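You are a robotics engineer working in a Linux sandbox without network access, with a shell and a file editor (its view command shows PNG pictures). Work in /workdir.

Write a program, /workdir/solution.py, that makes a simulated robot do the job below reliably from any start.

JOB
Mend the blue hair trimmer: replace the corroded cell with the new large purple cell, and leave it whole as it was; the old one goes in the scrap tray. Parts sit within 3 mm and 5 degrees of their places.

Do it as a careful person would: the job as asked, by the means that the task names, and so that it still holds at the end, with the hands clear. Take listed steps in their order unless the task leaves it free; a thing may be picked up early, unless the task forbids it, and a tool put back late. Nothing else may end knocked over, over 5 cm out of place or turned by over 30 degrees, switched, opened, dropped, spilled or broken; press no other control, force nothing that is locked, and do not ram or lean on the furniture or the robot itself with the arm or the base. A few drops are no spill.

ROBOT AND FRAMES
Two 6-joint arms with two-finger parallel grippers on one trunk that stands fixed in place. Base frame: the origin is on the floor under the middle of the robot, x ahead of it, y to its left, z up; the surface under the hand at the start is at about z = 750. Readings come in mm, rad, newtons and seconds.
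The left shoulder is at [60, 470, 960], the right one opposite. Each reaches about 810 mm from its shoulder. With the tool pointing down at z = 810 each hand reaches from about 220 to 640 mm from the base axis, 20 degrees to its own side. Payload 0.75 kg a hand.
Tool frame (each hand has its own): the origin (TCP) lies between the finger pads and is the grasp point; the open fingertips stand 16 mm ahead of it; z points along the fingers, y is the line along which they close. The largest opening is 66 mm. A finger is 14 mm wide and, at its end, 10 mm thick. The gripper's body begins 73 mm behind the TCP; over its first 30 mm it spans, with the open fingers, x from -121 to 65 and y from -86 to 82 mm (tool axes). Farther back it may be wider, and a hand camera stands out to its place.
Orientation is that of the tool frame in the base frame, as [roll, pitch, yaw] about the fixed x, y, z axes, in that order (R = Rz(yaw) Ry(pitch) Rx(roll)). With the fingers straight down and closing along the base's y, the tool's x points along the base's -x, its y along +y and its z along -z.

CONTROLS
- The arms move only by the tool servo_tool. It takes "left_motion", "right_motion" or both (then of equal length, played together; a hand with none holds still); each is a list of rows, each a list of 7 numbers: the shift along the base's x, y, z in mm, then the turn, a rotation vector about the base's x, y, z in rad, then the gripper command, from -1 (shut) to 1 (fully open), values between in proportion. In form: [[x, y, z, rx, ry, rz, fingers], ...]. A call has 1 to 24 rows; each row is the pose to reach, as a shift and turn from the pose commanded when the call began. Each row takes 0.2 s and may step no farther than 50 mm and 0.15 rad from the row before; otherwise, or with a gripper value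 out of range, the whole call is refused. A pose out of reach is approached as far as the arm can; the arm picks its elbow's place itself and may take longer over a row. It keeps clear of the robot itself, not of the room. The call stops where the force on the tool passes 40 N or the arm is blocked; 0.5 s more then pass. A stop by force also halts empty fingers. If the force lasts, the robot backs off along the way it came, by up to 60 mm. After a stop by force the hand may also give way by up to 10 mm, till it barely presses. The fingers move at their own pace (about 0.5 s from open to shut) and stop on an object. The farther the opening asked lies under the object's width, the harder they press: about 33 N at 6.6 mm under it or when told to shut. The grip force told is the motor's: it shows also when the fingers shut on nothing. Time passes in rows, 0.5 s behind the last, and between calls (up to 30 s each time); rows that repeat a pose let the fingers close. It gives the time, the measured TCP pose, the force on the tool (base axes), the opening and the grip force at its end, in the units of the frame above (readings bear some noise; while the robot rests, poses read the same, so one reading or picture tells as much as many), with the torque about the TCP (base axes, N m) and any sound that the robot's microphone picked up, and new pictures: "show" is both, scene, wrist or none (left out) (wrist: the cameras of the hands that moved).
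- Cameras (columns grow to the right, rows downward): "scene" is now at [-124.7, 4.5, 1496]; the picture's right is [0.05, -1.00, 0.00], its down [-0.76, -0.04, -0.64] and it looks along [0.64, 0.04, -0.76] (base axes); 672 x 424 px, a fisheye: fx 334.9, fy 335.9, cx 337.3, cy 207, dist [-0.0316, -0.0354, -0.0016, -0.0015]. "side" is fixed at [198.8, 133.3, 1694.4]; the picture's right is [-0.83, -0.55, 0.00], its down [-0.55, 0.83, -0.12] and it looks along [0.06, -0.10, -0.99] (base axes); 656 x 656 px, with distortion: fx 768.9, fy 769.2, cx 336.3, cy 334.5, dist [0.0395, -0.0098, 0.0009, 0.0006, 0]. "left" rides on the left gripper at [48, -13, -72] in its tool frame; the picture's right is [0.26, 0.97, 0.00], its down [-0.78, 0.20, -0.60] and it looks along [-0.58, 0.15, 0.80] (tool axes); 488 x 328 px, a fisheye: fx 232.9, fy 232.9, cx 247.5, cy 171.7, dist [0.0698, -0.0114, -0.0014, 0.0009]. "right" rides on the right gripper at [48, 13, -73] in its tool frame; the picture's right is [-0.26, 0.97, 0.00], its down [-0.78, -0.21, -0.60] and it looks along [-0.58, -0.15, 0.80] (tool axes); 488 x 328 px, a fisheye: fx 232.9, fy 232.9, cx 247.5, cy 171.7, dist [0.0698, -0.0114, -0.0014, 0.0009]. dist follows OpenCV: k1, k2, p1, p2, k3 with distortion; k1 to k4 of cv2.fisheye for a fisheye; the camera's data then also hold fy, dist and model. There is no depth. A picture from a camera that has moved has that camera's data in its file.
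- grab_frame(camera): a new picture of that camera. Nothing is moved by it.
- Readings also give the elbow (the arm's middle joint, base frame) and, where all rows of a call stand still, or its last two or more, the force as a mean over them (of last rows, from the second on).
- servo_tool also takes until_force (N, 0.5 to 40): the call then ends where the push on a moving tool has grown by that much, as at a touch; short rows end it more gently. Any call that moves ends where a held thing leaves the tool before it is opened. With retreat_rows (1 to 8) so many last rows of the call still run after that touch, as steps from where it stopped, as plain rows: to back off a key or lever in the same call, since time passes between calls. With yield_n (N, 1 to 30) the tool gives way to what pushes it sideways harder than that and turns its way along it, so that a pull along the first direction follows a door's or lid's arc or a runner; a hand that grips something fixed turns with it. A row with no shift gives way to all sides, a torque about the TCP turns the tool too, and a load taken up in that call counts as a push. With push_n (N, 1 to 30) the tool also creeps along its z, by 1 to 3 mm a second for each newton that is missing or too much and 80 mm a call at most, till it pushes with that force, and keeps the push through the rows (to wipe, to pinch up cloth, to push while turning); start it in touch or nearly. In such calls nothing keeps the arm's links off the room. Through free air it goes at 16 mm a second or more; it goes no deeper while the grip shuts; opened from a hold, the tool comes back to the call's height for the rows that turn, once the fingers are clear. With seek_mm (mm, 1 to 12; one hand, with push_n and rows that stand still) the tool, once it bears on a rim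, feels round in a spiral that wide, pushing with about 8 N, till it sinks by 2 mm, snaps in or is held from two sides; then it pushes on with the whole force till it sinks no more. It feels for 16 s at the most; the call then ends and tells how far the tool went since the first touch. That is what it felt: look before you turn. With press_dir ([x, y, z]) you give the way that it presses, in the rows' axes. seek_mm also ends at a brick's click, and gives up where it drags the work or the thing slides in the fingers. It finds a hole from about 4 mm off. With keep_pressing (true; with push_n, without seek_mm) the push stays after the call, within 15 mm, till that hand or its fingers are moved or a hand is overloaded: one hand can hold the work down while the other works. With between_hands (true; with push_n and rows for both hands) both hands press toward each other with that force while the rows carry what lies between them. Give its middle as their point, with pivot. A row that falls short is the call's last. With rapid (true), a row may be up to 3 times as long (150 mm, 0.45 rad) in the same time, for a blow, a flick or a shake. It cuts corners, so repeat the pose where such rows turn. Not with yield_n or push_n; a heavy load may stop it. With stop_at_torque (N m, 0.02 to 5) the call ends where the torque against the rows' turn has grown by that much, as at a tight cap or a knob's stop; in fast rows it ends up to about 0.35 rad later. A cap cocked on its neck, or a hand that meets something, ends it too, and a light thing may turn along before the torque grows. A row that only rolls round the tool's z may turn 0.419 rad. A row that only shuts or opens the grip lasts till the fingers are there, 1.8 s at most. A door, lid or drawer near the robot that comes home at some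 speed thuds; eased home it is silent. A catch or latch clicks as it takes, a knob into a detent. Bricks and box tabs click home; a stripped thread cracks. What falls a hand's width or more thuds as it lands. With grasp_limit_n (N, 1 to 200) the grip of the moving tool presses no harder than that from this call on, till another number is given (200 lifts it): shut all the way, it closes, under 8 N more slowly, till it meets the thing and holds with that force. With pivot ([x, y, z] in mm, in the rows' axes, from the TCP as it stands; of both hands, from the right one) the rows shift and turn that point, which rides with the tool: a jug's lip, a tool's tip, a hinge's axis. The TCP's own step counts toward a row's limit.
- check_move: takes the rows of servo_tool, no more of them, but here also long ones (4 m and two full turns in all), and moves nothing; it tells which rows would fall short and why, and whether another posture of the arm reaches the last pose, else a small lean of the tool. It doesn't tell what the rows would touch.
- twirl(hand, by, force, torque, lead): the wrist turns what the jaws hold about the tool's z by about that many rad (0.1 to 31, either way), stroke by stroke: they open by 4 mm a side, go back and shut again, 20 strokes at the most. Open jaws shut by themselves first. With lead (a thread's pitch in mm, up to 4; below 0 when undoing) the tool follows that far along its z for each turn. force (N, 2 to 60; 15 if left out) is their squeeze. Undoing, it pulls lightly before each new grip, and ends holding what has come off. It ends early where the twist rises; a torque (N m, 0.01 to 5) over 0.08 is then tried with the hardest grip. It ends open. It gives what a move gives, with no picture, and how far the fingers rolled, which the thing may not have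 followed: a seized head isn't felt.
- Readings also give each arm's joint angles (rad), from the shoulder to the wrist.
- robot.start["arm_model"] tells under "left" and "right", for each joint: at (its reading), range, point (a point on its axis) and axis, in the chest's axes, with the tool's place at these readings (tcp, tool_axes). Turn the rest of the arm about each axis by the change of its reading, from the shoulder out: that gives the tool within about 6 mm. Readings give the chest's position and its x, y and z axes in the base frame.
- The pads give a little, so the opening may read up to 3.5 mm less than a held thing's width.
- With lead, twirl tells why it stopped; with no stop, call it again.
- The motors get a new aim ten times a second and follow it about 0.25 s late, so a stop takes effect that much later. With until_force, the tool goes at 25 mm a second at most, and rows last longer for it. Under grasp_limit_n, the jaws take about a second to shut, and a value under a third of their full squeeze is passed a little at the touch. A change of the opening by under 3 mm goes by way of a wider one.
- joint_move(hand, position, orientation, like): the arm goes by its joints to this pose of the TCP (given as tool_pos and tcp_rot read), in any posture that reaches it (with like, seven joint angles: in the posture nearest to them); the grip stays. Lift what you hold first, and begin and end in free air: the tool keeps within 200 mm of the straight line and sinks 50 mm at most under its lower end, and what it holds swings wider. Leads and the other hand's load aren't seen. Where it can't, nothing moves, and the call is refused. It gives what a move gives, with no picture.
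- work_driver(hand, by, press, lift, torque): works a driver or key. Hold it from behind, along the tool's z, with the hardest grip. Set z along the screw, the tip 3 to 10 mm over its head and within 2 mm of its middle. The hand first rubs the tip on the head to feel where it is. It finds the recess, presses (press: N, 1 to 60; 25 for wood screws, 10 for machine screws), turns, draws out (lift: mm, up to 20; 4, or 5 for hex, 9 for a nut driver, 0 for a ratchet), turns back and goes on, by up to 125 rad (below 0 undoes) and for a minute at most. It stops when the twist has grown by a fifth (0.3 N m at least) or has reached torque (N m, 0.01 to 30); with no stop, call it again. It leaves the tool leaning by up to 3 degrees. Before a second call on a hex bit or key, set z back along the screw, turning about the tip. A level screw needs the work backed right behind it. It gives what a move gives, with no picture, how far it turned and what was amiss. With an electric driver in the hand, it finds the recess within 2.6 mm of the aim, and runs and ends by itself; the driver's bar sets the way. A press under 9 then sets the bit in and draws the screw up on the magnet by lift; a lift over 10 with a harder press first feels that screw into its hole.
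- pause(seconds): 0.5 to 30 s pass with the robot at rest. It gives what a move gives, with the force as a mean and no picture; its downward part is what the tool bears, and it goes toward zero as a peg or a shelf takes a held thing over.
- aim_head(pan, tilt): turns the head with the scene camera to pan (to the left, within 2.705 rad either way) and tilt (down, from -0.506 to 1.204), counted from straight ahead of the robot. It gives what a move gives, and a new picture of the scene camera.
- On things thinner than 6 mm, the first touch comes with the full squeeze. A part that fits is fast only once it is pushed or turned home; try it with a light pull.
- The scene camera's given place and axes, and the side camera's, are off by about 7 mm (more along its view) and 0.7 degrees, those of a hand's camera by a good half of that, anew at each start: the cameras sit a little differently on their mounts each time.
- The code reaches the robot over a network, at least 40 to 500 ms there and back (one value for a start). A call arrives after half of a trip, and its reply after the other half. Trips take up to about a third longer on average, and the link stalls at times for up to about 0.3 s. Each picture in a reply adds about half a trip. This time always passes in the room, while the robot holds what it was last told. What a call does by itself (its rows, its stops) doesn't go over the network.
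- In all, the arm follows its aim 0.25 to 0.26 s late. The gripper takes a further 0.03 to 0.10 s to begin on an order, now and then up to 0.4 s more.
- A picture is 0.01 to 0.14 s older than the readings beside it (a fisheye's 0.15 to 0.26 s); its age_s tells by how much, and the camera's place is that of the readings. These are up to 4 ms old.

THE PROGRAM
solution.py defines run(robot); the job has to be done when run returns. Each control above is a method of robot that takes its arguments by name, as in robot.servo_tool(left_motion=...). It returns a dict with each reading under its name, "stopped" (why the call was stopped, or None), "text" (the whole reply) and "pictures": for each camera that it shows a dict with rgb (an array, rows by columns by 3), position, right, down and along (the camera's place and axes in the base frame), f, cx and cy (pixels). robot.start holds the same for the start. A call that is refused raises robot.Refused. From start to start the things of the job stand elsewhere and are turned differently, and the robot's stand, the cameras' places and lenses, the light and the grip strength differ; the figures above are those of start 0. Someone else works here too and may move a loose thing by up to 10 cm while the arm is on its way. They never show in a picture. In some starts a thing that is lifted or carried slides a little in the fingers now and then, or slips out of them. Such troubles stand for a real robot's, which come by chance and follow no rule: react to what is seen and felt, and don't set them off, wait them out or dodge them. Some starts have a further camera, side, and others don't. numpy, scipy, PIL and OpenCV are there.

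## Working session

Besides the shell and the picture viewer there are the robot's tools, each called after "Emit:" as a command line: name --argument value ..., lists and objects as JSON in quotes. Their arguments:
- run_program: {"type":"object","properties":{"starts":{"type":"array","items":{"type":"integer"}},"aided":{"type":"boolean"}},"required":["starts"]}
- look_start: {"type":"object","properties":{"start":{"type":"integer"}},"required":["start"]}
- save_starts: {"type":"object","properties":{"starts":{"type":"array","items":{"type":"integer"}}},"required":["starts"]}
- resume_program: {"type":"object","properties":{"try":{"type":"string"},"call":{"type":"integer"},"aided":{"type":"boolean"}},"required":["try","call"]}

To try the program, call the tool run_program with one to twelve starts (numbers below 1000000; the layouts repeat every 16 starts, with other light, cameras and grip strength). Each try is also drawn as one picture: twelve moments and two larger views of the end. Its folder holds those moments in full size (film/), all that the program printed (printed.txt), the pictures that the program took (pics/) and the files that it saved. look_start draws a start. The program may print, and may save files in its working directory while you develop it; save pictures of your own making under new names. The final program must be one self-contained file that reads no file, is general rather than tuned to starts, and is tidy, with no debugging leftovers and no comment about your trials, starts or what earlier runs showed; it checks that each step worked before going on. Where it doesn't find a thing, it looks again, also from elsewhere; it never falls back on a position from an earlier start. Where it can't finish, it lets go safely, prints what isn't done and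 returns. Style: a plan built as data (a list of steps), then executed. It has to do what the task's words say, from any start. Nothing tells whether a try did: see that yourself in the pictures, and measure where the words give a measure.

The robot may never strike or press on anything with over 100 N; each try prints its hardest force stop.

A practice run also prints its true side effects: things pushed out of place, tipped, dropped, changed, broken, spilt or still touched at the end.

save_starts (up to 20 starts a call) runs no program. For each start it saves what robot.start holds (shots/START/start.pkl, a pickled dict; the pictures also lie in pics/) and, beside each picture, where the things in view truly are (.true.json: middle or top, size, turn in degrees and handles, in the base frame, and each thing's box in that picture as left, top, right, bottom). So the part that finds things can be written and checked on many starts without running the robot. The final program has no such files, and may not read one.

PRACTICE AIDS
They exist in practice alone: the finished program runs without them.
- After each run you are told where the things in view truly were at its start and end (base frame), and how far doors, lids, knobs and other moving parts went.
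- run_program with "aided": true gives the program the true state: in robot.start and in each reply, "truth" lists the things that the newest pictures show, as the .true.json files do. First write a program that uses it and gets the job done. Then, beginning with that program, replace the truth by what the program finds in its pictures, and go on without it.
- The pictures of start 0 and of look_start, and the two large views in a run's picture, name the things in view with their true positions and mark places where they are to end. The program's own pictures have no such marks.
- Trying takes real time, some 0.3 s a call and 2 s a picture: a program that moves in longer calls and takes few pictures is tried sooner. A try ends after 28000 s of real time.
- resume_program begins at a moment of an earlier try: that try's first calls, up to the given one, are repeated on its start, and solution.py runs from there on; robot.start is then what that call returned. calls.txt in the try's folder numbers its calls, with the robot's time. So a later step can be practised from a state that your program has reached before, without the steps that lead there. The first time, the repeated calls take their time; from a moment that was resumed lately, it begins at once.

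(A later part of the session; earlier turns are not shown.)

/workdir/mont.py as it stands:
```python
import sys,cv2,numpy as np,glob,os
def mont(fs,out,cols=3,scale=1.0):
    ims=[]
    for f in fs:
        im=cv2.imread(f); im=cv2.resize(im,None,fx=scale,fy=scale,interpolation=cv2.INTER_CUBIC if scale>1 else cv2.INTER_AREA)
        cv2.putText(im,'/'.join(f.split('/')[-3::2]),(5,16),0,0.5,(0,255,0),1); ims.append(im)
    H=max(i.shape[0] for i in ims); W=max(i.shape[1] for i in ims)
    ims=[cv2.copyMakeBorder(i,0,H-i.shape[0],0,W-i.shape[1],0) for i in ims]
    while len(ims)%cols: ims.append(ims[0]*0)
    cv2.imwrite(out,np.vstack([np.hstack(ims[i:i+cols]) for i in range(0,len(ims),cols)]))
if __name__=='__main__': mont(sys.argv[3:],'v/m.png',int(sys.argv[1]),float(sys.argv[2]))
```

```bash
cd /workdir; cat src/h_hand.py; cat src/i_plan.py
```

```text
# ---------------------------------------------------------------- hands

HOVER = 80.0
CARRY_HEIGHT = 45.0
EMPTY_WIDTH = 10.0


# frame: the tool's pose in the thing's frame; opening: before closing; width: as read when holding;
# cost: how much less it is liked; roll: by how much the thing has to roll into the closing fingers;
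# route: tool poses, in the frame of the thing's goal, that turn it over on the way there.
class Grasp(namedtuple("Grasp", "frame opening width cost roll route", defaults=(0.0, 0.0, ()))):
    @property
    def aim(self):
        """The tool's pose in the thing's frame before the fingers close."""
        return turned(self.frame, (self.roll, 0, 0), transform(self.frame, FINGERTIPS - (0, 0, 4)))


class Hand(Arm):
    """An arm with its camera and with what it holds."""

    def __init__(self, rig, side):
        super().__init__(rig, side)
        self.given_mount = inverse(self.read_pose) @ View(rig.reply["pictures"][side]).pose
        self.mount, self.mount_samples = self.given_mount, []
        self.load = self.grasp = self.held = None
        outward = 1 if side == "left" else -1
        self.rest = tool_pose((270, 400 * outward, 960), -0.4 * outward)
        self.parked = False

    def send(self, commands):
        self.parked = False
        super().send(commands)
        if self.load and self.width < EMPTY_WIDTH:
            raise Failure(f"the {self.load.name} has slipped out of the fingers")

    def look(self, at_load=False):
        """A picture from the hand, with the camera's corrected pose and with what is in the way masked."""
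        view = self.rig.picture(self.side)
        if self.width > 60 and len(self.mount_samples) < 7:
            self.measure_mount(view)
        view.pose = self.pose @ self.mount
        for hand in self.rig.hands:
            if apart(self.pose, hand.pose)[0] < 200:
                for finger in finger_solids(hand.width):
                    view.hide(finger, hand.pose)
        if self.load and not at_load:
            view.hide(Solid(self.load.shape.hull), self.pose @ self.held)
        return view

    def measure_mount(self, view):
        """Where the camera really sits, from where it sees the fingertips."""
        result = best_fit(view, finger_edges(self.width), inverse(self.given_mount),
                          (4, 4, 4, 0.003, 0.003, 0.003), lattice((12, 9, 12), (1.5, 1.5, 1.5)))
        if result.share > 0.7:
            self.mount_samples.append(difference(self.given_mount, inverse(result.seen)))
            self.mount = moved(self.given_mount, np.median(self.mount_samples, axis=0))

    def match(self, view, thing, frame):
        """Fit a thing's shape to a picture near a pose."""
        tilt = self.rig.belief.tilt_doubt(self) + 0.015 + 0.1 * thing.askew
        roll = 0.001 if thing.shape.round else tilt
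        shifts = lattice((20, 20, 20 if thing.askew else 12), (2, 2, 4))
        result = best_fit(view, thing.shape.edges, inverse(view.pose) @ frame, (20, 20, 8, roll, tilt, 0.1),
                          shifts, np.radians([-7, -3.5, 0, 3.5, 7]))
        if thing.shape.round:
            other_way = fit(view, thing.shape.edges, result.seen @ END_FOR_END, (2, 2, 2, roll, 0.03, 0.03))
            result = other_way if other_way.share > result.share + 0.03 else result
        return result._replace(share=0.0, count=0) if miscoloured(view, thing.shape, result.seen) else result

    def find(self, thing, view=None, earlier=0):
        """Look for a thing where it was, then round about. Finding it also corrects the readings.

        What is found is averaged with so many earlier looks, if it agrees with them.
        """
        view = view or self.look()
        self.rig.belief.drift(self)
        best = self.match(view, thing, thing.pose)
        if best.share < 0.8 and (thing.shape.round or not thing.askew):
            for frame in itertools.chain(*sightings(view, thing.shape, within(150, thing.pose[:3, 3]), 2)):
                result = self.match(view, thing, frame)
                lead = 0.05 if apart(thing.pose, frame)[1] < 1.5 else 0.18
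                if result.share > max(best.share + lead, 0.7) and result.count > 0.7 * best.count:
                    best = result
        self.rig.note(self, view, thing, best)
        if best.share < 0.6:
            return False
        found = view.pose @ best.seen
        distance, turn = apart(thing.pose, found)
        if distance > 30 or turn > 0.25 or thing.askew:
            thing.put(found)
        thing.lost = False
        self.rig.belief.update(self, thing, found, best.information, 1 / (1 + earlier * (distance < 8)))
        return True

    def study(self, thing):
        """Work out from three sides how the cover or the closed trimmer has fallen."""
        start, views = self.pose, [self.look()]
        for angle in (0.45, -0.45):
            path = self.level_path(self.pose, turned(start, thing.pose[:3, 0] * angle, thing.pose[:3, 3]))
            if path:
                self.follow(path)
                views.append(self.look())
        thing.put(fallen_pose(views, thing.shape, thing.pose))
        return self.find(thing, views[-1])

    def track(self, thing, tolerance, sure=True):
        """See that a thing still lies within so many mm of where it was taken to be."""
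        before = thing.pose
        if not self.find(thing) and sure:
            thing.lost = True
            raise Failure(f"the {thing.name} isn't where it was")
        distance, turn = apart(before, thing.pose)
        if distance > tolerance or turn > 0.35:
            raise Failure(f"the {thing.name} lies elsewhere")

    def check_load(self):
        """Measure how the held thing sits in the fingers; False if that can't be made out."""
        view = self.look(at_load=True)
        roll = 0.001 if self.load.shape.round else 0.03
        result = best_fit(view, self.load.shape.edges, inverse(self.mount) @ self.held,
                          (10, 2, 6, roll, 0.15, 0.03), lattice((14, 2, 8), (2, 2, 2)))
        self.rig.note(self, view, self.load, result)
        if result.share >= 0.5:
            self.held = self.mount @ result.seen
        return result.share >= 0.5

    def confirm_load(self):
        if not self.check_load():
            raise Failure(f"the {self.load.name} doesn't sit in the fingers as it should")

    def hover(self, target):
        """Go, open, from anywhere to a pose over the bench."""
        self.rise()
        self.grip(FULL_OPENING)
        self.swing(target)

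    def rise(self):
        """Get clear of the things on the bench: up, then back along the fingers."""
        lacking = BENCH_Z + 52 - self.pose[2, 3]
        if lacking > 3:
            self.line(drawn_up(self.pose, lacking), step=8)
        lacking = BENCH_Z + 90 - self.pose[2, 3]
        if lacking > 10 and self.margin(backed(self.pose, lacking + 10)) > 0:
            self.line(backed(self.pose, lacking + 10))

    def park(self):
        if not self.parked:
            if self.pose[2, 3] < BENCH_Z + 140:
                self.hover(self.rest)
            self.jump(self.rest)
            self.parked = True

    def approach(self, thing, frame, opening):
        """Bring the tool to a pose in a thing's frame, looking at the thing all the way down."""
        self.hover(backed(thing.pose @ frame, HOVER))
        self.track(thing, 35)
        self.grip(opening or FULL_OPENING)
        self.line(drawn_up(thing.pose @ frame, 30))
        self.track(thing, 15)
        self.grip(opening)
        self.line(drawn_up(thing.pose @ frame, 24))
        self.settle(drawn_up(thing.pose @ frame, 22))
        self.line(thing.pose @ frame, step=6)

    def take(self, thing, grasp):
        """Close the fingers on a thing."""
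        try:
            self.approach(thing, grasp.aim, grasp.opening)
            self.track(thing, 8, sure=False)
            self.settle(thing.pose @ grasp.aim)
            self.rig.tell(self, "at grasp", thing.pose @ grasp.aim)
            if (self.pose - thing.pose @ grasp.aim)[2, 3] > 3 + 3 * thing.askew:
                raise Hindered(f"the fingers don't get round the {thing.name}")
        except Hindered:
            self.rig.snags.append(thing.pose @ grasp.aim)
            raise
        self.grip(0)
        self.rig.tell(self, "gripped", thing.pose @ grasp.aim)
        if abs(self.width - grasp.width) > 2.5:
            thing.lost = True
            raise Failure(f"the fingers didn't close on the {thing.name}")
        thing.put(thing.pose, 4)

    def adopt(self, thing, grasp):
        """From now on a thing goes with the fingers."""
        self.load, self.grasp, self.held, thing.pose = thing, grasp, inverse(grasp.frame), None

    def lift(self, thing, grasp):
        self.adopt(thing, grasp)
        self.line(raised(self.pose, CARRY_HEIGHT), step=10)
        self.check_load()

    def carry(self, place):
        """Take the held thing to a pose, keeping it level."""
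        path = self.level_path(self.pose, place @ inverse(self.held))
        if path is None:
            raise Failure(f"the {self.load.name} can't be carried there")
        self.follow(path)

    def sight(self, target, places):
        """Carry the held thing to places in the frame of another thing, and see from there where that lies."""
        for _ in range(3):
            before, seen = target.pose, 0
            for place in places:
                if self.margin(target.pose @ place @ inverse(self.held)) > 0.01:
                    self.carry(target.pose @ place)
                    seen += self.find(target, earlier=seen)
                if apart(before, target.pose)[0] > 30:
                    break
            else:
                if seen:
                    return
                break
        target.lost = True
        raise Failure(f"the {target.name} isn't where it was")

    def lower(self, place, heights, give):
        """Let the held thing down by steps until it falls behind by so many mm; gives its height over a pose."""
        target = place @ inverse(self.held)
        for height in heights:
            self.line(raised(target, height), step=8)
            self.rig.tell(self, f"lower {height}", target)
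            if self.pose[2, 3] - target[2, 3] - height > give:
                break
        return self.pose[2, 3] - target[2, 3]

    def push_home(self, most_force):
        """Press down harder and harder, until a step past the snap or up to so many newtons."""
        for _ in range(most_force // 4):
            snapped = self.rig.snapped
            self.press(4)
            self.rig.tell(self, "press", self.pose)
            if snapped:
                break

    def let_go(self, clearance=12.0):
        """Stop pressing, open by so many mm, and rise."""
        self.load = None
        self.relax()
        self.grip(min(max(self.opening, self.width + clearance), FULL_OPENING))
        self.rise()

    def put_down(self, goal, askew=False):
        """Bring the held thing to a pose and leave it there; it lies askew if that isn't on the bench."""
        try:
            if self.grasp.route and not askew:
                self.turn_over(goal)
            else:
                self.set_down(goal, askew)
        except Hindered:
            self.rig.taken.append(goal[:2, 3])
            raise

    def set_down(self, goal, askew):
        """Let the held thing down until it rests, let go, and see it lie there."""
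        thing = self.load
        self.carry(raised(goal, CARRY_HEIGHT))
        measured = self.check_load()
        heights = (14, 7, 3, -1, -5, -9, -13)
        height = self.lower(goal, heights if measured else (35, 28, 21) + heights, 3)
        if measured and height > 11 + 4 * len(self.rig.taken):
            self.line(raised(goal @ inverse(self.held), CARRY_HEIGHT))
            raise Hindered(f"something is in the way of the {thing.name}")
        thing.lost = not measured or height > 11
        thing.askew = askew or thing.lost
        thing.put(goal, 5)
        self.let_go()
        if not thing.lost:
            self.track(thing, 50)

    def turn_over(self, goal):
        """Lead the held cover along the route that lays it the right way up."""
        cover, tools = self.load, [goal @ tool for tool in self.grasp.route]
        self.carry(tools[0] @ self.held)
        self.follow(tools[1:])
        self.rig.tell(self, "turned over", tools[-1])
        cover.askew = cover.lost = True
        cover.put(goal)
        self.let_go()

    def shove(self, thing, touch, way, force):
        """Move the shut fingertips a level way from a pose at a thing, pressing down with so many newtons."""
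        self.approach(thing, touch, 0)
        self.settle(thing.pose @ touch)
        thing.lost = True
        self.press(force)
        end = self.pose[:3, 3] + way
        for _ in range(2):
            rest = (end - self.pose[:3, 3]) * (1, 1, 0)
            self.send([shifted(self.command, rest * share) for share in np.linspace(0, 1, int(norm(rest) / 4) + 2)])
        self.rig.tell(self, "dragged", shifted(thing.pose @ touch, way))
        self.let_go()
        thing.put(shifted(thing.pose, way))


class Rig:
    """The robot, its latest readings, and what it has heard and felt.

    snapped: whether the part being worked on is snapped in, by the sounds; taken: places where something was in
    the way of a held thing; snags: tool poses that a hand didn't get to.
    """

    def __init__(self, robot):
        self.robot = robot
        self.reply = robot.start
        self.snapped = True
        self.taken, self.snags = [], []
        self.belief = Belief()
        self.hands = [Hand(self, "left"), Hand(self, "right")]

    def call(self, name, **arguments):
        self.reply = self.listen(getattr(self.robot, name)(**arguments))
        return self.reply

    def picture(self, camera):
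        return View(self.listen(self.robot.grab_frame(camera=camera))["pictures"][camera])

    def listen(self, reply):
        heard = str(reply.get("heard"))
        if "snap" in heard or "pop" in heard:
            self.snapped = heard.rfind("snap") > heard.rfind("pop")
        return reply

    def note(self, *details):
        pass

    def tell(self, *details):
        pass


# ---------------------------------------------------------------- choosing hands, grasps and places

# The left hand holds the trimmer down while the right one pulls.
NOSE_HOLD = Grasp(tool_pose((-78, 0, 22), math.pi, 0.5), FULL_OPENING, 41.5)
COVER_PULL = Grasp(tool_pose((-14, 0, 32.5), 0, 0.5), FULL_OPENING, 45)
SIDE_HOLD = Grasp(tool_pose((-22, 0, 18.5), math.pi, 0.58), FULL_OPENING, 45)
CELL_PULL = Grasp(fingertips_at((43, 0, 7), 0, 0.25), 19, 16.4)

LEANS = [(heading, lean, 4 * abs(lean - 0.25)) for heading in (0, math.pi) for lean in (0, 0.25, 0.45)]
ROLLS = (0, -0.2, 0.2)


def grasps_across(places, z, best):
    """Grasps across the width of the cover or the trimmer, at places along it."""
    return [Grasp(fingertips_at((x, 0, z), heading, lean), opening, 2 * BODY_HALF_WIDTH(x),
                  cost + abs(x - best) / 15 + 15 * abs(roll) + (FULL_OPENING - opening) / 5, roll)
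            for x in places for heading, lean, cost in LEANS for roll in ROLLS for opening in (FULL_OPENING, 55)]


def overturning_grasp(end, lean):
    """A grasp near one end of a cover that lies on its back.

    The hand swings it on past hanging straight down, leans its far end on the bench, and lowers it about that
    end, so that it turns between the fingers.
    """
    x, foot = (68, (-59, 0, RIM_Z)) if end > 0 else (-42, (92, 0, RIM_Z))
    frame, axis = fingertips_at((x, 0, 16), 0 if end > 0 else math.pi, lean), np.array([0, -end, 0])

    def tool(pitch, slip, height):
        cover = turned(UPTURN, axis * pitch, foot)
        return raised(turned(cover @ frame, axis * slip, transform(cover, (x, 0, 21.5))), height)

    route = [tool(1.15, slip, 30) for slip in np.linspace(math.pi - 1.15, 0, 21)]
    route += [tool(1.15, 0, height) for height in (20, 10, 0)]
    route += [tool(pitch, np.interp(pitch, (0, 0.8, 1.15), (2.2, 0.35, 0)), np.interp(pitch, (0, 0.8), (4, -8)))
              for pitch in np.linspace(1.15, 0, 25)]
    return Grasp(frame, FULL_OPENING, 2 * BODY_HALF_WIDTH(x), route=route)


TRIMMER_GRASPS = grasps_across((-20, 5, 30), 4.5, 5)
COVER_GRASPS = grasps_across((-44, -12, 12, 36, 66), 16, 12)
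OVERTURNING_GRASPS = [overturning_grasp(end, lean) for end in (1, -1) for lean in (0.4, 0.55)]
# Fingers that lean toward the plus end grip farther from it, to clear the ribs of the cell's cradle.
CELL_GRASPS = [Grasp(fingertips_at((-8 + 13 * lean * bool(heading), 0, -4), heading, lean), opening, 16.4,
                     cost + 15 * abs(roll) + (32 - opening) / 3, roll)
               for roll in ROLLS for heading, lean, cost in LEANS for opening in (32, 25)]

# How a part goes into the trimmer. seat: its pose there; fitted, bare: the trimmer's shape with and without it;
# hold, hold_force: how the trimmer is held down while the part is pulled off by the grasp pull; grasps: for
# picking it up loose; lookout: where to hold it to see past it; shifts: sideways, to try if it doesn't snap;
# clearance: how far the fingers can open at the seat; press_point: where on it the fingertips may press it
# home, clear of the switch.
Fitting = namedtuple("Fitting", "seat fitted bare hold hold_force pull grasps lookout shifts clearance press_point")
COVER_FITTING = Fitting(pose(), CLOSED, LOADED, NOSE_HOLD, 8, COVER_PULL, COVER_GRASPS, (0, 66, 32), (2.5, -2.5, 0),
                        12, (30, 0, 27))
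CELL_FITTING = Fitting(CELL_SEAT, LOADED, EMPTY, SIDE_HOLD, 15, CELL_PULL, CELL_GRASPS, (0, 26, 26), (),
                       2.2, (0, 0, 9))
PUSH_FORCE = 12
DRAG_FORCE = 9
GRIPPER_BODY = [(-118, 0, -80), (62, 0, -73), (0, 86, -73), (0, -86, -73), (50, 0, -170)]

Transfer = namedtuple("Transfer", "cost hand grasp goal")


def strain(hand, tool, least_margin=0.03):
    """The cost of working at a tool pose close to the arm's limits."""
    margin = hand.margin(tool) if transform(tool, GRIPPER_BODY)[:, 2].min() > BENCH_Z + 10 else -1
    if margin > least_margin:
        margin = min(margin, hand.margin(raised(tool, CARRY_HEIGHT)), hand.margin(backed(tool, HOVER)))
    return (max(0.25 - margin, 0) / 0.08) ** 2 if margin > least_margin else math.inf


def finger_ends(tool, opening):
    return transform(tool, [(3, side * (opening / 2 + 6), 16) for side in (1, -1)])


def blocks(tool, opening, room):
    """How much speaks against a tool pose: a finger on another thing of the job, and each snag near it."""
    ends, changes = finger_ends(tool, opening), [difference(tool, snag) for snag in room.snags]
    return (int(((at_points(room.clear, ends) < 7) & (ends[:, 2] < BENCH_Z + 14)).any())
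            + sum(norm(change[:3]) < (35 if norm(change[3:]) < 0.15 else 10) for change in changes))


def overhang(tool, room):
    """The cost of having the gripper's body low over anything but free bench."""
    body = transform(tool, GRIPPER_BODY)
    lowness = np.clip((BENCH_Z + 85 - body[:, 2]) / 50, 0, 1)
    return lowness @ np.square(np.clip(16 - at_points(room.free, body), 0, 45) / 15)


def crowding(tool, opening, room):
    """The cost of having the fingers or the gripper's body close to the bench or to other things."""
    ends = finger_ends(tool, opening)
    heights = ends[:, 2] - BENCH_Z
    lacking = np.clip(16 - at_points(room.free, ends), 0, 30) * (heights < 22)
    sunk = np.maximum(5 * abs(tool[2, 1]) - heights, 0)
    return (np.square(lacking / 8).sum() + np.square(sunk).sum() + overhang(tool, room)
            + 30 * blocks(tool, opening, room))


def cheapest_transfer(starts, goals, room, extra=lambda goal: 0.0):
    """The cheapest way to take a thing from one of (cost, hand, grasp, tool pose) to one of (cost, pose).

    `extra` is a further cost of a goal that takes longer to work out.
    """
    best = Transfer(math.inf, None, None, None)
    starts = sorted(starts, key=lambda start: start[0])
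    for goal_cost, goal in sorted(goals, key=lambda goal: goal[0]):
        if goal_cost + starts[0][0] >= best.cost:
            break
        goal_cost += extra(goal)
        for start_cost, hand, grasp, tool in starts:
            if goal_cost + start_cost >= best.cost:
                break
            cost = goal_cost + start_cost
            arrival, *working = grasp.route[::6] or [raised(grasp.frame, CARRY_HEIGHT), grasp.frame]
            for frame in working:
                if cost < best.cost:
                    cost += strain(hand, goal @ frame) / len(working) + overhang(goal @ frame, room)
            if cost < best.cost and hand.level_path(raised(tool, CARRY_HEIGHT), goal @ arrival):
                best = Transfer(cost, hand, grasp, goal)
    return best


def ways_to_take(hands, frame, grasps, room):
    """(cost, hand, grasp, tool pose) for a thing that lies at a pose."""
    for grasp in grasps:
        tool = frame @ grasp.aim
        for hand in hands:
            yield grasp.cost + strain(hand, tool) + crowding(tool, grasp.opening, room), hand, grasp, tool


def way_held(hand):
    """The like for what a hand holds already."""
    return [(0.0, hand, hand.grasp._replace(frame=inverse(hand.held)), raised(hand.pose, -CARRY_HEIGHT))]
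```

```bash
cd /workdir; ls runs/046_start105 runs/046_start105/ov | head -150; wc runs/046_start105/out.txt; grep -n "Trouble\|DRILL\|drill\|inject" runs/046_start105/out.txt
```

```text
runs/046_start105:
calls.txt
ck_clear_hands.pkl
ck_scrap_old_cell.pkl
ck_survey.pkl
ck_take_cover_off.pkl
film
film.png
log.pkl
notes.pkl
out.txt
ov
pics
printed.txt
solution.py

runs/046_start105/ov:
007_closed.jpg
010_closed.jpg
012_closed.jpg
021_closed.jpg
026_closed.jpg
028_closed.jpg
038_closed.jpg
043_closed.jpg
045_closed.jpg
053_closed.jpg
060_closed.jpg
062_closed.jpg
070_closed.jpg
086_cover.jpg
101_cover.jpg
103_cover.jpg
105_cover.jpg
138_cover.jpg
143_loaded.jpg
148_loaded.jpg
152_cover.jpg
154_cover.jpg
182_cover.jpg
186_loaded.jpg
188_loaded.jpg
198_loaded.jpg
206_cover.jpg
208_cover.jpg
235_cover.jpg
237_cover.jpg
240_cover.jpg
244_cover.jpg
256_cover.jpg
258_cover.jpg
265_cover.jpg
274_cover.jpg
277_cover.jpg
283_cover.jpg
289_cover.jpg
291_cover.jpg
302_cover.jpg
305_loaded.jpg
307_loaded.jpg
316_loaded.jpg
325_loaded.jpg
327_loaded.jpg
336_loaded.jpg
341_loaded.jpg
343_loaded.jpg
353_loaded.jpg
360_loaded.jpg
363_loaded.jpg
370_loaded.jpg
387_loaded.jpg
389_loaded.jpg
396_loaded.jpg
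401_loaded.jpg
403_loaded.jpg
412_loaded.jpg
417_loaded.jpg
419_loaded.jpg
427_loaded.jpg
433_loaded.jpg
436_loaded.jpg
444_loaded.jpg
469_corroded.jpg
471_corroded.jpg
473_corroded.jpg
490_loaded.jpg
492_loaded.jpg
500_loaded.jpg
505_loaded.jpg
507_loaded.jpg
517_loaded.jpg
522_loaded.jpg
524_loaded.jpg
532_loaded.jpg
542_loaded.jpg
545_loaded.jpg
551_loaded.jpg
568_corroded.jpg
570_scrap.jpg
572_corroded.jpg
578_corroded.jpg
588_corroded.jpg
  199  3729 20061 runs/046_start105/out.txt
36:Trouble: DROP cover [90] from [-2.1  1.8 48.6] -> [421, -47, 765] y-116.0 t14
37:Trouble: the held thing left the tool
43:Trouble: there was no room for the fingers round the cover
48:Trouble: the trimmer isn't where it was
53:Trouble: there was no room for the fingers round the cover
60:Trouble: the fingers don't get round the trimmer
64:Trouble: there was no room for the fingers round the cover
72:Trouble: the fingers don't get round the cover
78:Trouble: the fingers don't get round the cover
116:Trouble: the fingers don't get round the trimmer
144:Trouble: DROP corroded cell [454] from [-0.7 -1.8 12.3] -> [490, -96, 769] y-87.0 t29
145:Trouble: the held thing left the tool
188:Trouble: something is in the way of the corroded cell
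```

```bash
cd /workdir; sed -n 25,199p runs/046_start105/out.txt | cut -c1-170
```

```text
[70] see r closed 0.94/185 at [390.5 -39.  750.5] -110.6 d=[0.  1.4 0.5] [-0.5 -0.  -0.4] err=[-5.9  2.4 -5. ] [-2.3 -5.   2.4]
[72] at grasp r t=122.9 e=[-0.6 -0.1  0.5] [-0.2  0.1 -0.1] F=[ 4.8 -2.2  1.3] w=66.2 m=0.25
[73] gripped r t=124.5 e=[-1.3  0.3  1. ] [-0.3  0.1  0.1] F=[ 3.5 -3.2  1.4] w=44.9 m=0.26
[74] pull 5 r t=125.7 e=[ 0.5 -0.2  0.2] [-0.1 -0.2 -0.1] F=[-10.9   3.6  -8.7] w=44.9 m=0.26
[75] !! t=127.0 ['heard: pop']
[75] pull 10 r t=127.0 e=[ 0.7 -0.2  6.7] [ 0.1 -0.2 -0.2] F=[-2.1  0.4 -4.3] w=44.9 m=0.27
[76] pull 16 r t=128.4 e=[ 0.3  0.9 15.6] [ 0.2  0.  -0.2] F=[-1.9  1.4 -3.3] w=44.9 m=0.28
[77] pull 24 r t=129.8 e=[ 0.4  0.4 22.4] [ 0.1 -0.   0.1] F=[-1.7  0.5 -3.5] w=44.9 m=0.30
[78] pull 45.0 r t=131.4 e=[ 0.2  0.8 44. ] [ 0.1 -0.   0. ] F=[ 0.6 -0.1 -2.4] w=44.9 m=0.34
[86] held r cover 0.97/166 d=[ 1.1 -0.1 -1.3] [-0.   0.  -0.2] w=44.9
[86] plan r wide cost 1.5 at [-26.2  -0.   21.1] axis [-4.8 -0.  -8.8] roll 0.0 open 66.0 goal [491.7 -37.2] -110
Trouble: DROP cover [90] from [-2.1  1.8 48.6] -> [421, -47, 765] y-116.0 t14
Trouble: the held thing left the tool
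[101] see r cover 0.73/97 at [434.3 -31.1 756.5] -118.2 d=[ 0.7  0.7 -0.2] [ 2.  -1.4  0.7] err=[-7.3  2.9 -5.4] [-2.5 -5.5  2.6]
[101] STUDY True [425.4 -46.8 774.9] rpy [   1.     2.9 -118.2] true [421, -47, 765] y-116.0 t14
[103] see r cover 0.80/97 at [426.  -34.5 742.3] -117.7 d=[ 6.8 -5.7  2. ] [-0.8 -1.7  0.5] err=[-7.3  2.9 -5.4] [-2.5 -5.5  2.6]
[105] see r cover 0.75/116 at [430.9 -33.3 740.7] -118.4 d=[ 1.7 -0.2  0.4] [-1.  -0.5 -0.3] err=[-3.4  4.1 -8.5] [-1.8 -6.2  2.2]
[122] dragged r t=225.4 e=[-1.7  0.5  2.5] [ 0.9 -0.9  2.2] F=[ 4.2 -6.8 13.5] w=0.0 m=0.31
Trouble: there was no room for the fingers round the cover
[138] see r cover 0.73/95 at [474.8 -43.4 752.2] -113.7 d=[0.  0.1 0. ] [ 0.2 -0.1  0. ] err=[-3.   5.2 -9.1] [-1.7 -6.3  2.4]
[138] STUDY True [473.1 -61.7 770.1] rpy [ -17.6    1.3 -113.7] true [463, -68, 765] y-115.0 t13
STEP scrap_old_cell log 138 t 256.1
[143] see l loaded 0.20/50 at [384.  -57.2 749. ] -109.2 d=[19.4  1.5 -1. ] [-0.  -0.1  1.1] err=[-2.  -6.6 -3.9] [ 2.5 -3.6 -6.2]
Trouble: the trimmer isn't where it was
[148] see l loaded 0.74/198 at [425.8 -60.7 751.7] -109.6 d=[ 8.1 41.9  1.7] [1.2 1.3 0.6] err=[-2.  -6.6 -3.9] [ 2.5 -3.6 -6.2]
[152] see r cover 0.70/84 at [472.5 -48.7 740. ] -116.5 d=[ 5.8 -0.  -0.3] [-1.8 -0.5 -2.8] err=[-3.   5.2 -9.1] [-1.7 -6.3  2.4]
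[154] see r cover 0.86/134 at [470.8 -47.  740.2] -115.3 d=[ 3.2 -2.  -0.1] [-8.5  0.2 -0.6] err=[-1.4  8.  -9.2] [-1.3 -6.6  4.1]
[169] dragged r t=353.0 e=[-3.8  6.3  3.4] [ 1.7 -0.4  2. ] F=[ 4.  -6.3 12.7] w=0.1 m=0.30
Trouble: there was no room for the fingers round the cover
[182] see r cover 0.91/118 at [507.2 -52.5 743.3] -111.6 d=[ 0.   0.  -0.3] [-0.1 -0.4 -0.1] err=[-1.  11.1 -8.3] [-2.5 -8.3  4.8]
[182] STUDY True [504.1 -69.8 762. ] rpy [ -10.4    0.8 -111.6] true [496, -79, 765] y-113.0 t13
[186] see l loaded 0.75/189 at [453.6 -73.9 749.2] -108.3 d=[ 2.3 31.4 -0.8] [-1.6  0.7  1.2] err=[-2.  -6.4 -5.2] [ 2.  -3.1 -6.1]
[188] see l loaded 0.68/305 at [455.3 -72.2 750.9] -108.9 d=[-2.5  0.6  0.9] [-0.8  0.9 -0.6] err=[-2.  -6.4 -4.8] [ 1.8 -3.2 -6.1]
[198] see l loaded 0.47/207 at [461.  -79.7 742.2] -107.2 d=[ 3.2  7.8 -7.8] [ 2.8 -0.3  0.6] err=[-3.2 -7.8 -5.8] [ 1.4 -3.4 -5.1]
[199] at grasp l t=440.5 e=[-2.4 -5.6 22.4] [-2.7  1.6 -1.1] F=[0.8 5.3 2.6] w=66.0 m=-0.01
Trouble: the fingers don't get round the trimmer
[206] see r cover 0.75/89 at [509.  -53.9 743.4] -114.3 d=[0.6 2.2 3.1] [-1.   0.1 -2.7] err=[-1.  11.1 -8.3] [-2.5 -8.3  4.8]
[208] see r cover 0.81/127 at [506.1 -55.2 740.4] -113.5 d=[ 2.5 -1.1  0.1] [-1.8  0.6 -0.4] err=[ -1.5  11.7 -10.6] [-2.5 -8.4  5.9]
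[219] dragged r t=480.9 e=[-0.5  0.9  1.5] [ 1.7 -1.2  1.2] F=[ 7.5 -6.4 14.3] w=0.0 m=0.23
Trouble: there was no room for the fingers round the cover
[235] see r cover 0.76/97 at [530.5 -51.7 751.4] -112.7 d=[-0.1 -0.  -0.3] [ 0.4 -0.5  0.3] err=[ -0.1  13.6 -10.6] [-2.8 -8.2  6.1]
[235] STUDY True [522.3 -68.5 769. ] rpy [   3.2    5.2 -112.7] true [512, -72, 765] y-115.0 t13
[235] plan r wide cost 8.6 at [12.  0. 16.] axis [-4.3  0.  -9. ] roll 0 open 55 goal [ 510.5 -211.7] -103
[237] see r cover 0.76/96 at [528.3 -45.6 742.9] -113.3 d=[-4.8 -4.4  2.6] [-1.9  0.  -0.6] err=[ -0.1  13.6 -10.6] [-2.8 -8.2  6.1]
[240] see r cover 0.89/170 at [526.1 -51.1 738.9] -113.2 d=[ 3.  -2.8 -1.4] [-8.6 -0.1 -0.2] err=[  0.8  10.3 -12.9] [-3.1 -8.4  6.4]
[244] see r cover 0.96/195 at [525.6 -49.9 742.2] -112.5 d=[-0.8 -1.9  1.9] [-5.6  0.4  0.6] err=[ -2.   11.6 -11.5] [ -4.6 -11.6   6.6]
[247] at grasp r t=544.0 e=[-2.8  3.1  5.4] [-0.2  1.  -0.5] F=[ 2.  -2.6  2.3] w=55.4 m=0.27
Trouble: the fingers don't get round the cover
[254] plan r wide cost 15.5 at [-44.   0.  16.] axis [-4.3  0.  -9. ] roll 0 open 66.0 goal [386.8   8.8] -113
[256] see r cover 0.82/122 at [534.2 -51.9 740.5] -111.8 d=[-2.2  7.1  0.2] [-2.9 -0.2  1.1] err=[ -2.1  11.  -12.8] [ -5.5 -12.8   6.5]
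[258] see r cover 0.92/143 at [530.  -53.4 739. ] -111.0 d=[ 2.9 -4.1 -1.3] [-2.2  0.3  0.8] err=[ -2.4  11.1 -13. ] [ -5.6 -13.1   6.4]
[265] see r cover 0.97/163 at [533.1 -51.3 740.3] -109.2 d=[-0.8 -1.2  0. ] [-2.9 -0.5  1.6] err=[  0.8  12.4 -12.3] [ -5.6 -12.4   6.9]
[267] at grasp r t=579.0 e=[-0.9 10.5  9.6] [-0.1  1.8 -2.2] F=[-5.4  6.1  2.4] w=65.9 m=0.03
Trouble: the fingers don't get round the cover
[272] plan r wide cost 7.7 at [36.  0. 16.] axis [-2.5  0.  -9.7] roll 0 open 55 goal [393.7   8.6] -109
[274] see r cover 0.74/81 at [537.5 -43.9 741.2] -108.1 d=[-8.4  1.2  0.9] [-2.2 -0.5  1.1] err=[  0.8  12.5 -12.2] [ -5.7 -12.9   7. ]
[277] see r cover 0.92/146 at [528.4 -51.  739.4] -108.3 d=[ 1.4 -5.5 -0.9] [-3.9 -1.   0.3] err=[ -3.1   6.5 -13. ] [ -6.4 -12.5   6.9]
[283] see r cover 0.96/166 at [525.6 -49.7 741. ] -108.3 d=[-0.3 -3.8  0.7] [-4.3 -0.2 -0.1] err=[ -3.5   6.1 -12.8] [ -6.2 -13.3   7. ]
[286] at grasp r t=616.6 e=[ 0.4 -0.1  0.8] [ 0.2 -0.2  0.1] F=[-3.   3.3  0.8] w=54.9 m=0.18
[287] gripped r t=618.2 e=[-1.1 -4.4  1.1] [ 0.3 -0.4  0.4] F=[-3.4  2.6  0.3] w=44.3 m=0.18
[289] held r cover 0.96/158 d=[ 0.2 -1.2  0.1] [-4.6  0.7 -0.3] w=44.6
[291] held r cover 1.00/162 d=[-0.  -0.1  0.1] [-0.4  0.1  0. ] w=44.6
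[292] lower 14 r t=625.4 e=[ 0.4  1.5 12.5] [-0.1  0.  -0.2] F=[ 0.1 -0.3  1.6] w=44.6 m=0.27
[293] lower 7 r t=626.6 e=[1.2 1.1 5.2] [-0.1  0.1 -0.1] F=[-1.4  0.6  1.6] w=44.6 m=0.28
[294] lower 3 r t=627.8 e=[-0.6  2.9  2.1] [ 0.1  0.  -0.3] F=[ 4.6 -1.7  0.7] w=44.6 m=0.27
[295] lower -1 r t=629.0 e=[ 0.9  1.1 -1.5] [-0.1  0.1 -0.3] F=[-1.2 -0.8  0.9] w=44.6 m=0.28
[296] lower -5 r t=630.2 e=[ 0.2  0.8 -3.8] [-0.1  0.1  0.2] F=[ 3.8 -2.7  3.7] w=44.6 m=0.29
[297] lower -9 r t=631.3 e=[-2.1  1.9 -4.3] [0.2 0.4 0.4] F=[ 4.8 -2.2  7.5] w=44.6 m=0.29
[302] see r cover 0.89/101 at [408.7   5.6 734.3] -108.1 d=[-2.1 15.2 -6. ] [ 1.  -0.4  1.1] err=[ -4.    6.2 -13.3] [ -6.4 -14.1   7.2]
[302] plan r wide cost 10.3 at [5.  0.  4.5] axis [-2.5  0.  -9.7] roll 0 open 66.0 goal [474.5 -54.2] -88
[305] see r loaded 0.85/273 at [479.6 -51.  752.8] -104.5 d=[-29.8  16.8   2.8] [3.5 0.6 3.3] err=[-12.3   7.7  -8.5] [ -6.4 -14.2   6.8]
[307] see r loaded 0.70/331 at [474.5 -52.5 746.4] -104.2 d=[ 2.4 -4.  -3.6] [4.  0.2 0.3] err=[-12.    7.8 -10.4] [ -6.5 -13.8   6.8]
[316] see r loaded 0.74/412 at [475.2 -50.2 751.5] -104.3 d=[-0.3 -2.6  1.5] [ 6.  -0.2 -0.4] err=[-7.5  8.9 -7.3] [ -6.2 -12.2   7.2]
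[322] at grasp r t=690.5 e=[-0.3 -1.1  0.9] [0.1 0.1 0.1] F=[ 0.8 -1.5  1.3] w=65.3 m=0.26
[323] gripped r t=692.0 e=[2.6 3.6 0.8] [ 0.   0.3 -0.6] F=[ 4.2 -3.6  2.1] w=44.8 m=0.26
[325] held r loaded 0.77/399 d=[-0.5  0.9 -0.3] [ 5.1 -0.1 -0.2] w=44.8
[327] held r loaded 0.78/407 d=[-0.1  0.2  0.4] [ 0.9  0.1 -0. ] w=44.8
[328] lower 14 r t=701.7 e=[-0.5 -1.3 11.7] [ 0.  -0.1 -0. ] F=[ 2.6 -6.  -0.5] w=44.8 m=0.16
[329] lower 7 r t=702.9 e=[-0.8 -1.   6.2] [ 0.  -0.1 -0. ] F=[ 3.9 -6.3  2. ] w=44.8 m=0.15
[330] lower 3 r t=704.0 e=[-1.  -0.7  6. ] [-0.   0.1 -0.1] F=[ 8.1 -9.6  8.2] w=44.7 m=0.15
[331] lower -1 r t=705.3 e=[-1.3 -0.1  5.8] [-0.1  0.2 -0.3] F=[ 11.1 -14.   14.7] w=44.7 m=0.15
[336] see r loaded 0.75/282 at [478.7 -55.4 750.6] -87.0 d=[1.4 4.1 0.6] [ 2.  -1.3  0.8] err=[-5.4  8.  -8.5] [ -5.7 -10.8   7. ]
[341] see l loaded 0.73/204 at [472.4 -66.2 749.7] -93.2 d=[11.8 -4.3 -0.3] [ 1.8 -1.5 -5.8] err=[-3.2 -7.8 -5.8] [ 1.4 -3.4 -5.1]
[343] see l loaded 0.80/363 at [473.3 -61.8 751.6] -93.3 d=[-1.2  0.3  1.6] [-0.   0.2 -0.4] err=[-2.5 -5.5 -4.7] [ 1.9 -3.  -4.8]
[353] see l loaded 0.70/350 at [473.3 -63.  750.5] -92.9 d=[-0.1  0.1  0.5] [ 0.4 -0.1  0. ] err=[-2.7 -6.5 -6.2] [ 1.7 -3.1 -4.5]
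[356] at grasp l t=772.3 e=[ 0.4  0.7 -0.3] [-0.  -0.  -0.5] F=[-6.8 -8.4 -4. ] w=66.1 m=0.09
[357] gripped l t=773.9 e=[0.6 0.7 1.4] [ 0.2 -0.1 -0.1] F=[ 0.4  0.7 -0.2] w=45.2 m=0.09
[360] see r loaded 0.91/211 at [474.2 -45.9 749. ] -91.7 d=[-17.1   0.2  -1. ] [1.9 0.3 1.2] err=[-7.4  7.  -9.4] [ -5.  -10.2   6.6]
[363] see r loaded 0.89/271 at [471.7 -54.5 749.7] -92.5 d=[ 0.3 -2.2 -0.3] [ 3.2 -1.  -0.2] err=[-7.9 -0.8 -8.2] [-5.2 -9.9  6. ]
[370] see r loaded 0.92/301 at [473.3 -53.3 749.4] -92.3 d=[-0.8  0.  -0.6] [ 2.7 -0.7 -0.1] err=[-5.4 -0.8 -8.5] [-4.7 -9.   6.3]
[371] at grasp r t=796.4 e=[0.3 1.1 8.4] [-0.6  1.  -0.1] F=[ 2.1 -1.8  0.8] w=19.6 m=0.33
Trouble: the fingers don't get round the trimmer
[385] plan r wide cost 6.5 at [5.  0.  4.5] axis [-4.3  0.  -9. ] roll 0 open 66.0 goal [493.1 -53.9] -82
[387] see r loaded 0.91/336 at [478.  -52.8 752.4] -89.6 d=[-1.3  4.9  2.4] [ 1.  -0.1  2.6] err=[-5.3 -1.6 -8.3] [-4.3 -8.7  6.3]
[389] see r loaded 0.86/434 at [476.8 -53.8 750.3] -89.8 d=[ 1.  -0.7  0.3] [ 1.6 -0.5 -0.2] err=[ -5.4  -1.7 -10.5] [-4.3 -8.5  6.3]
[396] see r loaded 0.75/444 at [476.2 -52.9 750.2] -89.9 d=[ 0.2 -0.8  0.2] [ 2.  -0.7 -0.2] err=[ -4.9  -0.8 -10.8] [-4.1 -8.2  6.4]
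[398] at grasp r t=855.5 e=[-0.8  0.1  0.2] [-0.1 -0.  -0.1] F=[ 6.5 -8.9 10.8] w=64.7 m=0.29
[399] gripped r t=857.6 e=[-0.1  4.6 -0.5] [ 0.5  0.1 -0.4] F=[ 2.8 -5.   8.3] w=44.8 m=0.28
[401] held r loaded 0.80/435 d=[0.3 0.3 0.9] [1.8 0.  0.1] w=44.8
[403] held r loaded 0.81/441 d=[-0.   0.   0.1] [ 0.3 -0.  -0. ] w=44.8
[404] lower 14 r t=867.0 e=[-1.2  0.5 16.4] [0.5 0.1 0.1] F=[-0.2  0.5 -0.9] w=44.8 m=0.21
[405] lower 7 r t=868.4 e=[-0.5  0.3  8.2] [0.4 0.1 0.1] F=[ 1.2 -1.1 -0.4] w=44.8 m=0.19
[406] lower 3 r t=869.5 e=[-0.  -0.9  3.5] [ 0.  -0.2 -0.1] F=[ 1.2 -4.2  2.8] w=44.8 m=0.18
[407] lower -1 r t=870.7 e=[-0.1 -0.4  3.5] [-0.2  0.3 -0.2] F=[  8.1 -12.3  10.4] w=44.7 m=0.18
[412] see r loaded 0.79/310 at [493.2 -53.3 751.6] -81.3 d=[-0.6  0.2  1.6] [ 0.4 -0.   0.9] err=[ -4.5  -0.6 -11. ] [-3.8 -7.8  6.4]
[417] see l loaded 0.80/242 at [489.3 -57.3 749.4] -85.7 d=[ 3.1 -4.4 -0.6] [ 1.  -1.1 -4.1] err=[-3.1 -7.9 -6.5] [ 1.8 -3.1 -4.5]
[419] see l loaded 0.81/358 at [491.3 -54.  750.1] -83.3 d=[-0.4 -2.   0.1] [-1.8  0.1 -0.5] err=[-1.6 -5.6 -5.6] [ 2.2 -2.6 -1.8]
[427] see l loaded 0.74/367 at [493.3 -54.1 749.9] -83.2 d=[-0.1 -0.  -0.1] [-1.8  0.1 -0.1] err=[ 0.2 -5.8 -5.8] [ 2.2 -2.6 -1.7]
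[429] at grasp l t=925.5 e=[-0.7  0.3 -0.6] [-0.2 -0.2 -0.1] F=[-2.4 -2.  -2.7] w=65.8 m=0.11
[430] gripped l t=927.1 e=[ 0.7  0.4 -0.2] [-0.  -0.2 -0.2] F=[2.9 3.  0.1] w=45.0 m=0.11
[433] see r loaded 0.89/239 at [488.  -48.1 746.6] -84.1 d=[-6.7 -4.6 -3.4] [ 0.3  0.4 -1. ] err=[ -5.   -1.5 -12.4] [-4.  -7.5  4.7]
[436] see r loaded 0.92/279 at [489.7 -50.7 749.3] -84.7 d=[ 0.  -0.5 -0.7] [ 0.9 -0.2 -0.8] err=[-2.7 -3.8 -9.3] [-4.  -7.6  5. ]
[444] see r loaded 0.89/297 at [489.7 -50.6 749.6] -84.2 d=[-0.1 -0.3 -0.4] [ 1.4 -0.4 -0.2] err=[-2.  -3.8 -8.9] [-3.9 -7.3  5.3]
[446] at grasp r t=951.0 e=[-0.3 -0.2  0.1] [0.2 0.2 0.3] F=[-0.5 -1.2  1.8] w=18.9 m=0.24
[447] gripped r t=952.6 e=[-0.4 -0.2 -0.1] [0.2 0.1 0.2] F=[ 1.8 -5.4  3.5] w=17.0 m=0.24
[448] pull 5 r t=953.8 e=[ 0.1 -1.   0.3] [-0.2 -0.3  0. ] F=[-1.9  2.2 -7.1] w=17.0 m=0.24
[449] pull 10 r t=955.1 e=[ 0.1 -1.   1.5] [-0.1 -0.4  0.1] F=[-4.9  8.  -7.5] w=17.0 m=0.24
[450] !! t=956.5 ['heard: pop']
[450] pull 16 r t=956.5 e=[-0.4 -1.6 12.4] [-0.3 -0.4  0.1] F=[-0.2  1.5 -2.8] w=17.0 m=0.26
Trouble: DROP corroded cell [454] from [-0.7 -1.8 12.3] -> [490, -96, 769] y-87.0 t29
Trouble: the held thing left the tool
[469] see r corroded 0.83/45 at [ 495.1 -101.6  772.4] -84.0 d=[ 0.5 -1.6  7.4] [ 0.   2.4 -0.2] err=[-1.7 -3.8 -8.7] [-3.8 -7.1  5.4]
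[471] see r corroded 0.91/52 at [ 494.  -101.   774.5] -85.5 d=[-0.8 -1.   2.1] [-0.   4.3 -1.5] err=[-1.7 -3.8 -8.7] [-3.8 -7.1  5.4]
[473] see r corroded 0.88/65 at [ 495.  -100.9  774.1] -85.8 d=[ 0.   1.  -0.4] [-0.   1.8 -0.3] err=[-1.7 -3.8 -8.7] [-3.8 -7.1  5.4]
[481] press r t=1010.7 e=[0. 0. 0.] [0. 0. 0.] F=[-0.2 -3.6  7.5] w=0.0 m=0.33
[482] !! t=1012.3 ['heard: snap']
[482] press r t=1012.3 e=[0. 0. 0.] [0. 0. 0.] F=[-2.9 -2.5 12.2] w=0.0 m=0.33
[483] press r t=1013.8 e=[0. 0. 0.] [0. 0. 0.] F=[-4.2  1.5 19.9] w=0.0 m=0.33
[487] plan r wide cost 6.6 at [5.  0.  4.5] axis [-4.3  0.  -9. ] roll 0 open 66.0 goal [489.8 -10.6] -94
[490] see r loaded 0.94/367 at [493.3 -52.8 753.1] -84.3 d=[2.6 3.2 3.1] [ 1.3  0.1 -0.3] err=[-1.7 -3.8 -8.7] [-3.8 -7.1  5.4]
[492] see r loaded 0.86/433 at [491.4 -53.2 749.4] -84.3 d=[ 1.  -0.5 -0.6] [-0.1 -0.7 -0.1] err=[ -2.7  -3.  -11.5] [-3.8 -6.9  5.5]
[500] see r loaded 0.77/461 at [491.5 -52.5 750.5] -84.4 d=[ 0.5 -0.2  0.5] [ 1.  -0.1 -0.3] err=[ -2.5  -2.2 -11.1] [-3.6 -6.8  5.6]
[502] at grasp r t=1050.2 e=[-0.2  0.2 -0.2] [0.2 0.1 0.1] F=[-4.3  7.1 -1.4] w=65.9 m=0.23
[503] gripped r t=1051.8 e=[ 0.7 -0.4 -0.6] [ 0.2  0.  -0.2] F=[-2.1  6.3 -0.5] w=44.6 m=0.23
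[505] held r loaded 0.85/461 d=[-0.6  0.3  1.2] [ 1.   0.2 -0.3] w=44.6
[507] held r loaded 0.84/454 d=[0.  0.1 0.1] [0.3 0.1 0. ] w=44.6
[508] lower 14 r t=1061.0 e=[ 0.3 -0.5  9.4] [ 0.  -0.3 -0. ] F=[ 3.9 -5.3  1. ] w=44.6 m=0.19
[509] lower 7 r t=1062.2 e=[-1.1  1.2  5.6] [0.3 0.2 0.1] F=[0.1 0.4 0.2] w=44.6 m=0.18
[510] lower 3 r t=1063.3 e=[ 1.9 -1.8  0.4] [-0.3 -0.1 -0.1] F=[-2.2  2.   3. ] w=44.6 m=0.18
[511] lower -1 r t=1064.5 e=[ 1.7 -1.7  0.4] [-0.3 -0.  -0.1] F=[ 5.2 -6.2  4.5] w=44.7 m=0.18
[512] lower -5 r t=1065.7 e=[-0.8  1.4  0. ] [ 0.2  0.3 -0. ] F=[ 5.9 -6.5  8. ] w=44.7 m=0.17
[517] see r loaded 0.88/342 at [490.6  -8.8 749.2] -93.3 d=[-1.9  0.6 -0.8] [0.1 0.2 0.7] err=[ -2.4  -1.7 -11.5] [-3.6 -6.7  5.6]
[522] see l loaded 0.82/237 at [493.9 -10.1 749.5] -93.5 d=[ 0.4  3.6 -0.5] [ 1.5 -0.8  0. ] err=[ 1.1 -7.4 -5.7] [ 2.2 -2.8 -1.5]
[524] see l loaded 0.80/363 at [489.9  -8.8 750.7] -93.9 d=[-0.7 -1.8  0.7] [-1.2  0.5 -0.3] err=[-0.4 -7.3 -4.9] [ 2.4 -2.4 -1.6]
[532] see l loaded 0.72/363 at [491.6  -9.6 750.5] -93.9 d=[-0.   0.2  0.5] [-1.4  0.3  0.1] err=[ 1.1 -8.  -5.7] [ 2.2 -2.2 -1.7]
[538] at grasp l t=1127.1 e=[ 0.6  0.5 -0.9] [ 0.1 -0.1  0.1] F=[2.3 3.7 1.3] w=66.1 m=0.17
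[539] gripped l t=1128.7 e=[ 0.5  0.6 -0.9] [ 0.1 -0.2  0.2] F=[2.4 3.4 4.1] w=45.0 m=0.17
[542] see r loaded 0.91/253 at [485.7  -8.4 747.6] -94.5 d=[-0.9 -5.8 -2.4] [ 0.2  0.7 -0.6] err=[ -1.9  -2.5 -10.7] [-3.7 -6.6  5.1]
[545] see r loaded 0.93/286 at [488.1  -9.5 749.8] -94.8 d=[ 0.5  0.3 -0.2] [ 0.3 -0.2 -0.4] err=[ 0.2 -2.8 -8.4] [-3.8 -6.7  5.2]
[551] see r loaded 0.90/309 at [487.8  -8.6 749.8] -95.0 d=[-0.4 -0.1 -0.2] [ 0.6 -0.2 -0.5] err=[ 0.1 -2.4 -8.3] [-3.8 -6.8  5.3]
[554] at grasp r t=1151.8 e=[-0.3 -0.5 -0.4] [0.1 0.1 0. ] F=[-6.   5.1 -1.3] w=18.7 m=0.21
[555] gripped r t=1153.4 e=[-0.1 -1.   0.1] [-0.1  0.1 -0.2] F=[-1.  -1.1  0.6] w=16.7 m=0.22
[556] pull 5 r t=1154.5 e=[-0.1  0.1  0.3] [-0.1 -0.1  0. ] F=[-5.7  5.7 -1.9] w=16.7 m=0.21
[557] pull 10 r t=1155.9 e=[ 0.3 -2.1  2.7] [-0.2 -0.2  0. ] F=[-11.6   9.7  -7. ] w=16.7 m=0.22
[558] !! t=1157.4 ['heard: pop']
[558] pull 16 r t=1157.4 e=[ 0.7  1.7 12.8] [-0.1 -0.3 -0.2] F=[-2.8  2.1 -3.8] w=16.7 m=0.23
[559] pull 24 r t=1158.8 e=[ 1.7 -0.2 19.4] [-0.3 -0.5 -0.2] F=[-4.9  5.2 -3.3] w=16.7 m=0.24
[560] pull 45.0 r t=1160.6 e=[ 1.2 -0.8 40.1] [-0.  -0.3 -0. ] F=[-1.5  1.2 -3.2] w=16.7 m=0.28
[568] held r corroded 0.90/60 d=[-0.8  0.6  1.3] [-0.   1.3 -0.5] w=16.7
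[568] plan r wide cost 0.0 at [-8.4 -0.7 -7.5] axis [-2.3 -0.  -9.7] roll 0.0 open 19 goal [ 382.5 -237.5] -90
[570] see r scrap 0.98/85 at [ 389. -238.  748.] 90.1 d=[-0.5 -6.5 -2. ] [-1.1  0.2  0.1] err=[ 0.3 -2.8 -8.2] [-3.7 -6.7  5.5]
[572] held r corroded 0.70/45 d=[ 0.3 -0.3 -0.1] [-0.   0.3  0.3] w=16.7
[573] lower 14 r t=1183.7 e=[-2.   6.2 17.2] [ 0.7  0.6 -0.2] F=[ 1.3 -2.1  0.5] w=16.7 m=0.49
Trouble: something is in the way of the corroded cell
STEP clear_hands log 574 t 1185.0
[576] plan r wide cost 2.0 at [-8.6 -0.3 -7.4] axis [-2.2 -0.  -9.8] roll 0.0 open 19 goal [ 512.  -185.7] -89
[578] held r corroded 0.75/50 d=[-0.3  0.2  0.4] [-0.  -0.  -0.2] w=16.7
[579] lower 14 r t=1193.6 e=[-0.7 -2.3 12.6] [-0.1 -0.3  0.1] F=[ 0.2 -0.1  1.4] w=16.7 m=0.37
[580] lower 7 r t=1194.8 e=[-1.6 -0.1  7.2] [-0.1  0.1 -0.1] F=[ 2.3 -5.1  1.1] w=16.7 m=0.35
[581] lower 3 r t=1195.9 e=[-0.8 -0.3  2.9] [0.  0.  0.1] F=[0.2 0.1 0.5] w=16.7 m=0.35
[582] lower -1 r t=1197.1 e=[-1.2  0.4  1.6] [ 0.3  0.  -0. ] F=[0.5 0.1 5.3] w=16.7 m=0.34
[583] lower -5 r t=1198.2 e=[-1.5  1.   0.8] [ 0.4  0.2 -0. ] F=[ 1.8 -2.6  9.7] w=16.7 m=0.34
[588] see r corroded 0.86/50 at [ 512.6 -183.2  760.6] -88.4 d=[-2.5  0.6  1.6] [-0.   0.2  0.8] err=[-0.  -2.7 -8.2] [-3.7 -6.6  5.5]
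Not done: put the corroded cell in the scrap tray; fit the new cell; put the cover back on; put the trimmer back where it lay; take the hands clear
END calls 591 t 1213.2 real 1851 cpu 310
```

```bash
cd /workdir/runs/046_start105/ov; python /workdir/mont.py 4 0.8 101_cover.jpg 138_cover.jpg 143_loaded.jpg 152_cover.jpg 182_cover.jpg 198_loaded.jpg 206_cover.jpg 235_cover.jpg 244_cover.jpg 265_cover.jpg 289_cover.jpg 302_cover.jpg; ls -la /workdir/v/m.png
```

```text
-rw-r--r-- 1 agent agent 1784888 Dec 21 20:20 /workdir/v/m.png
```

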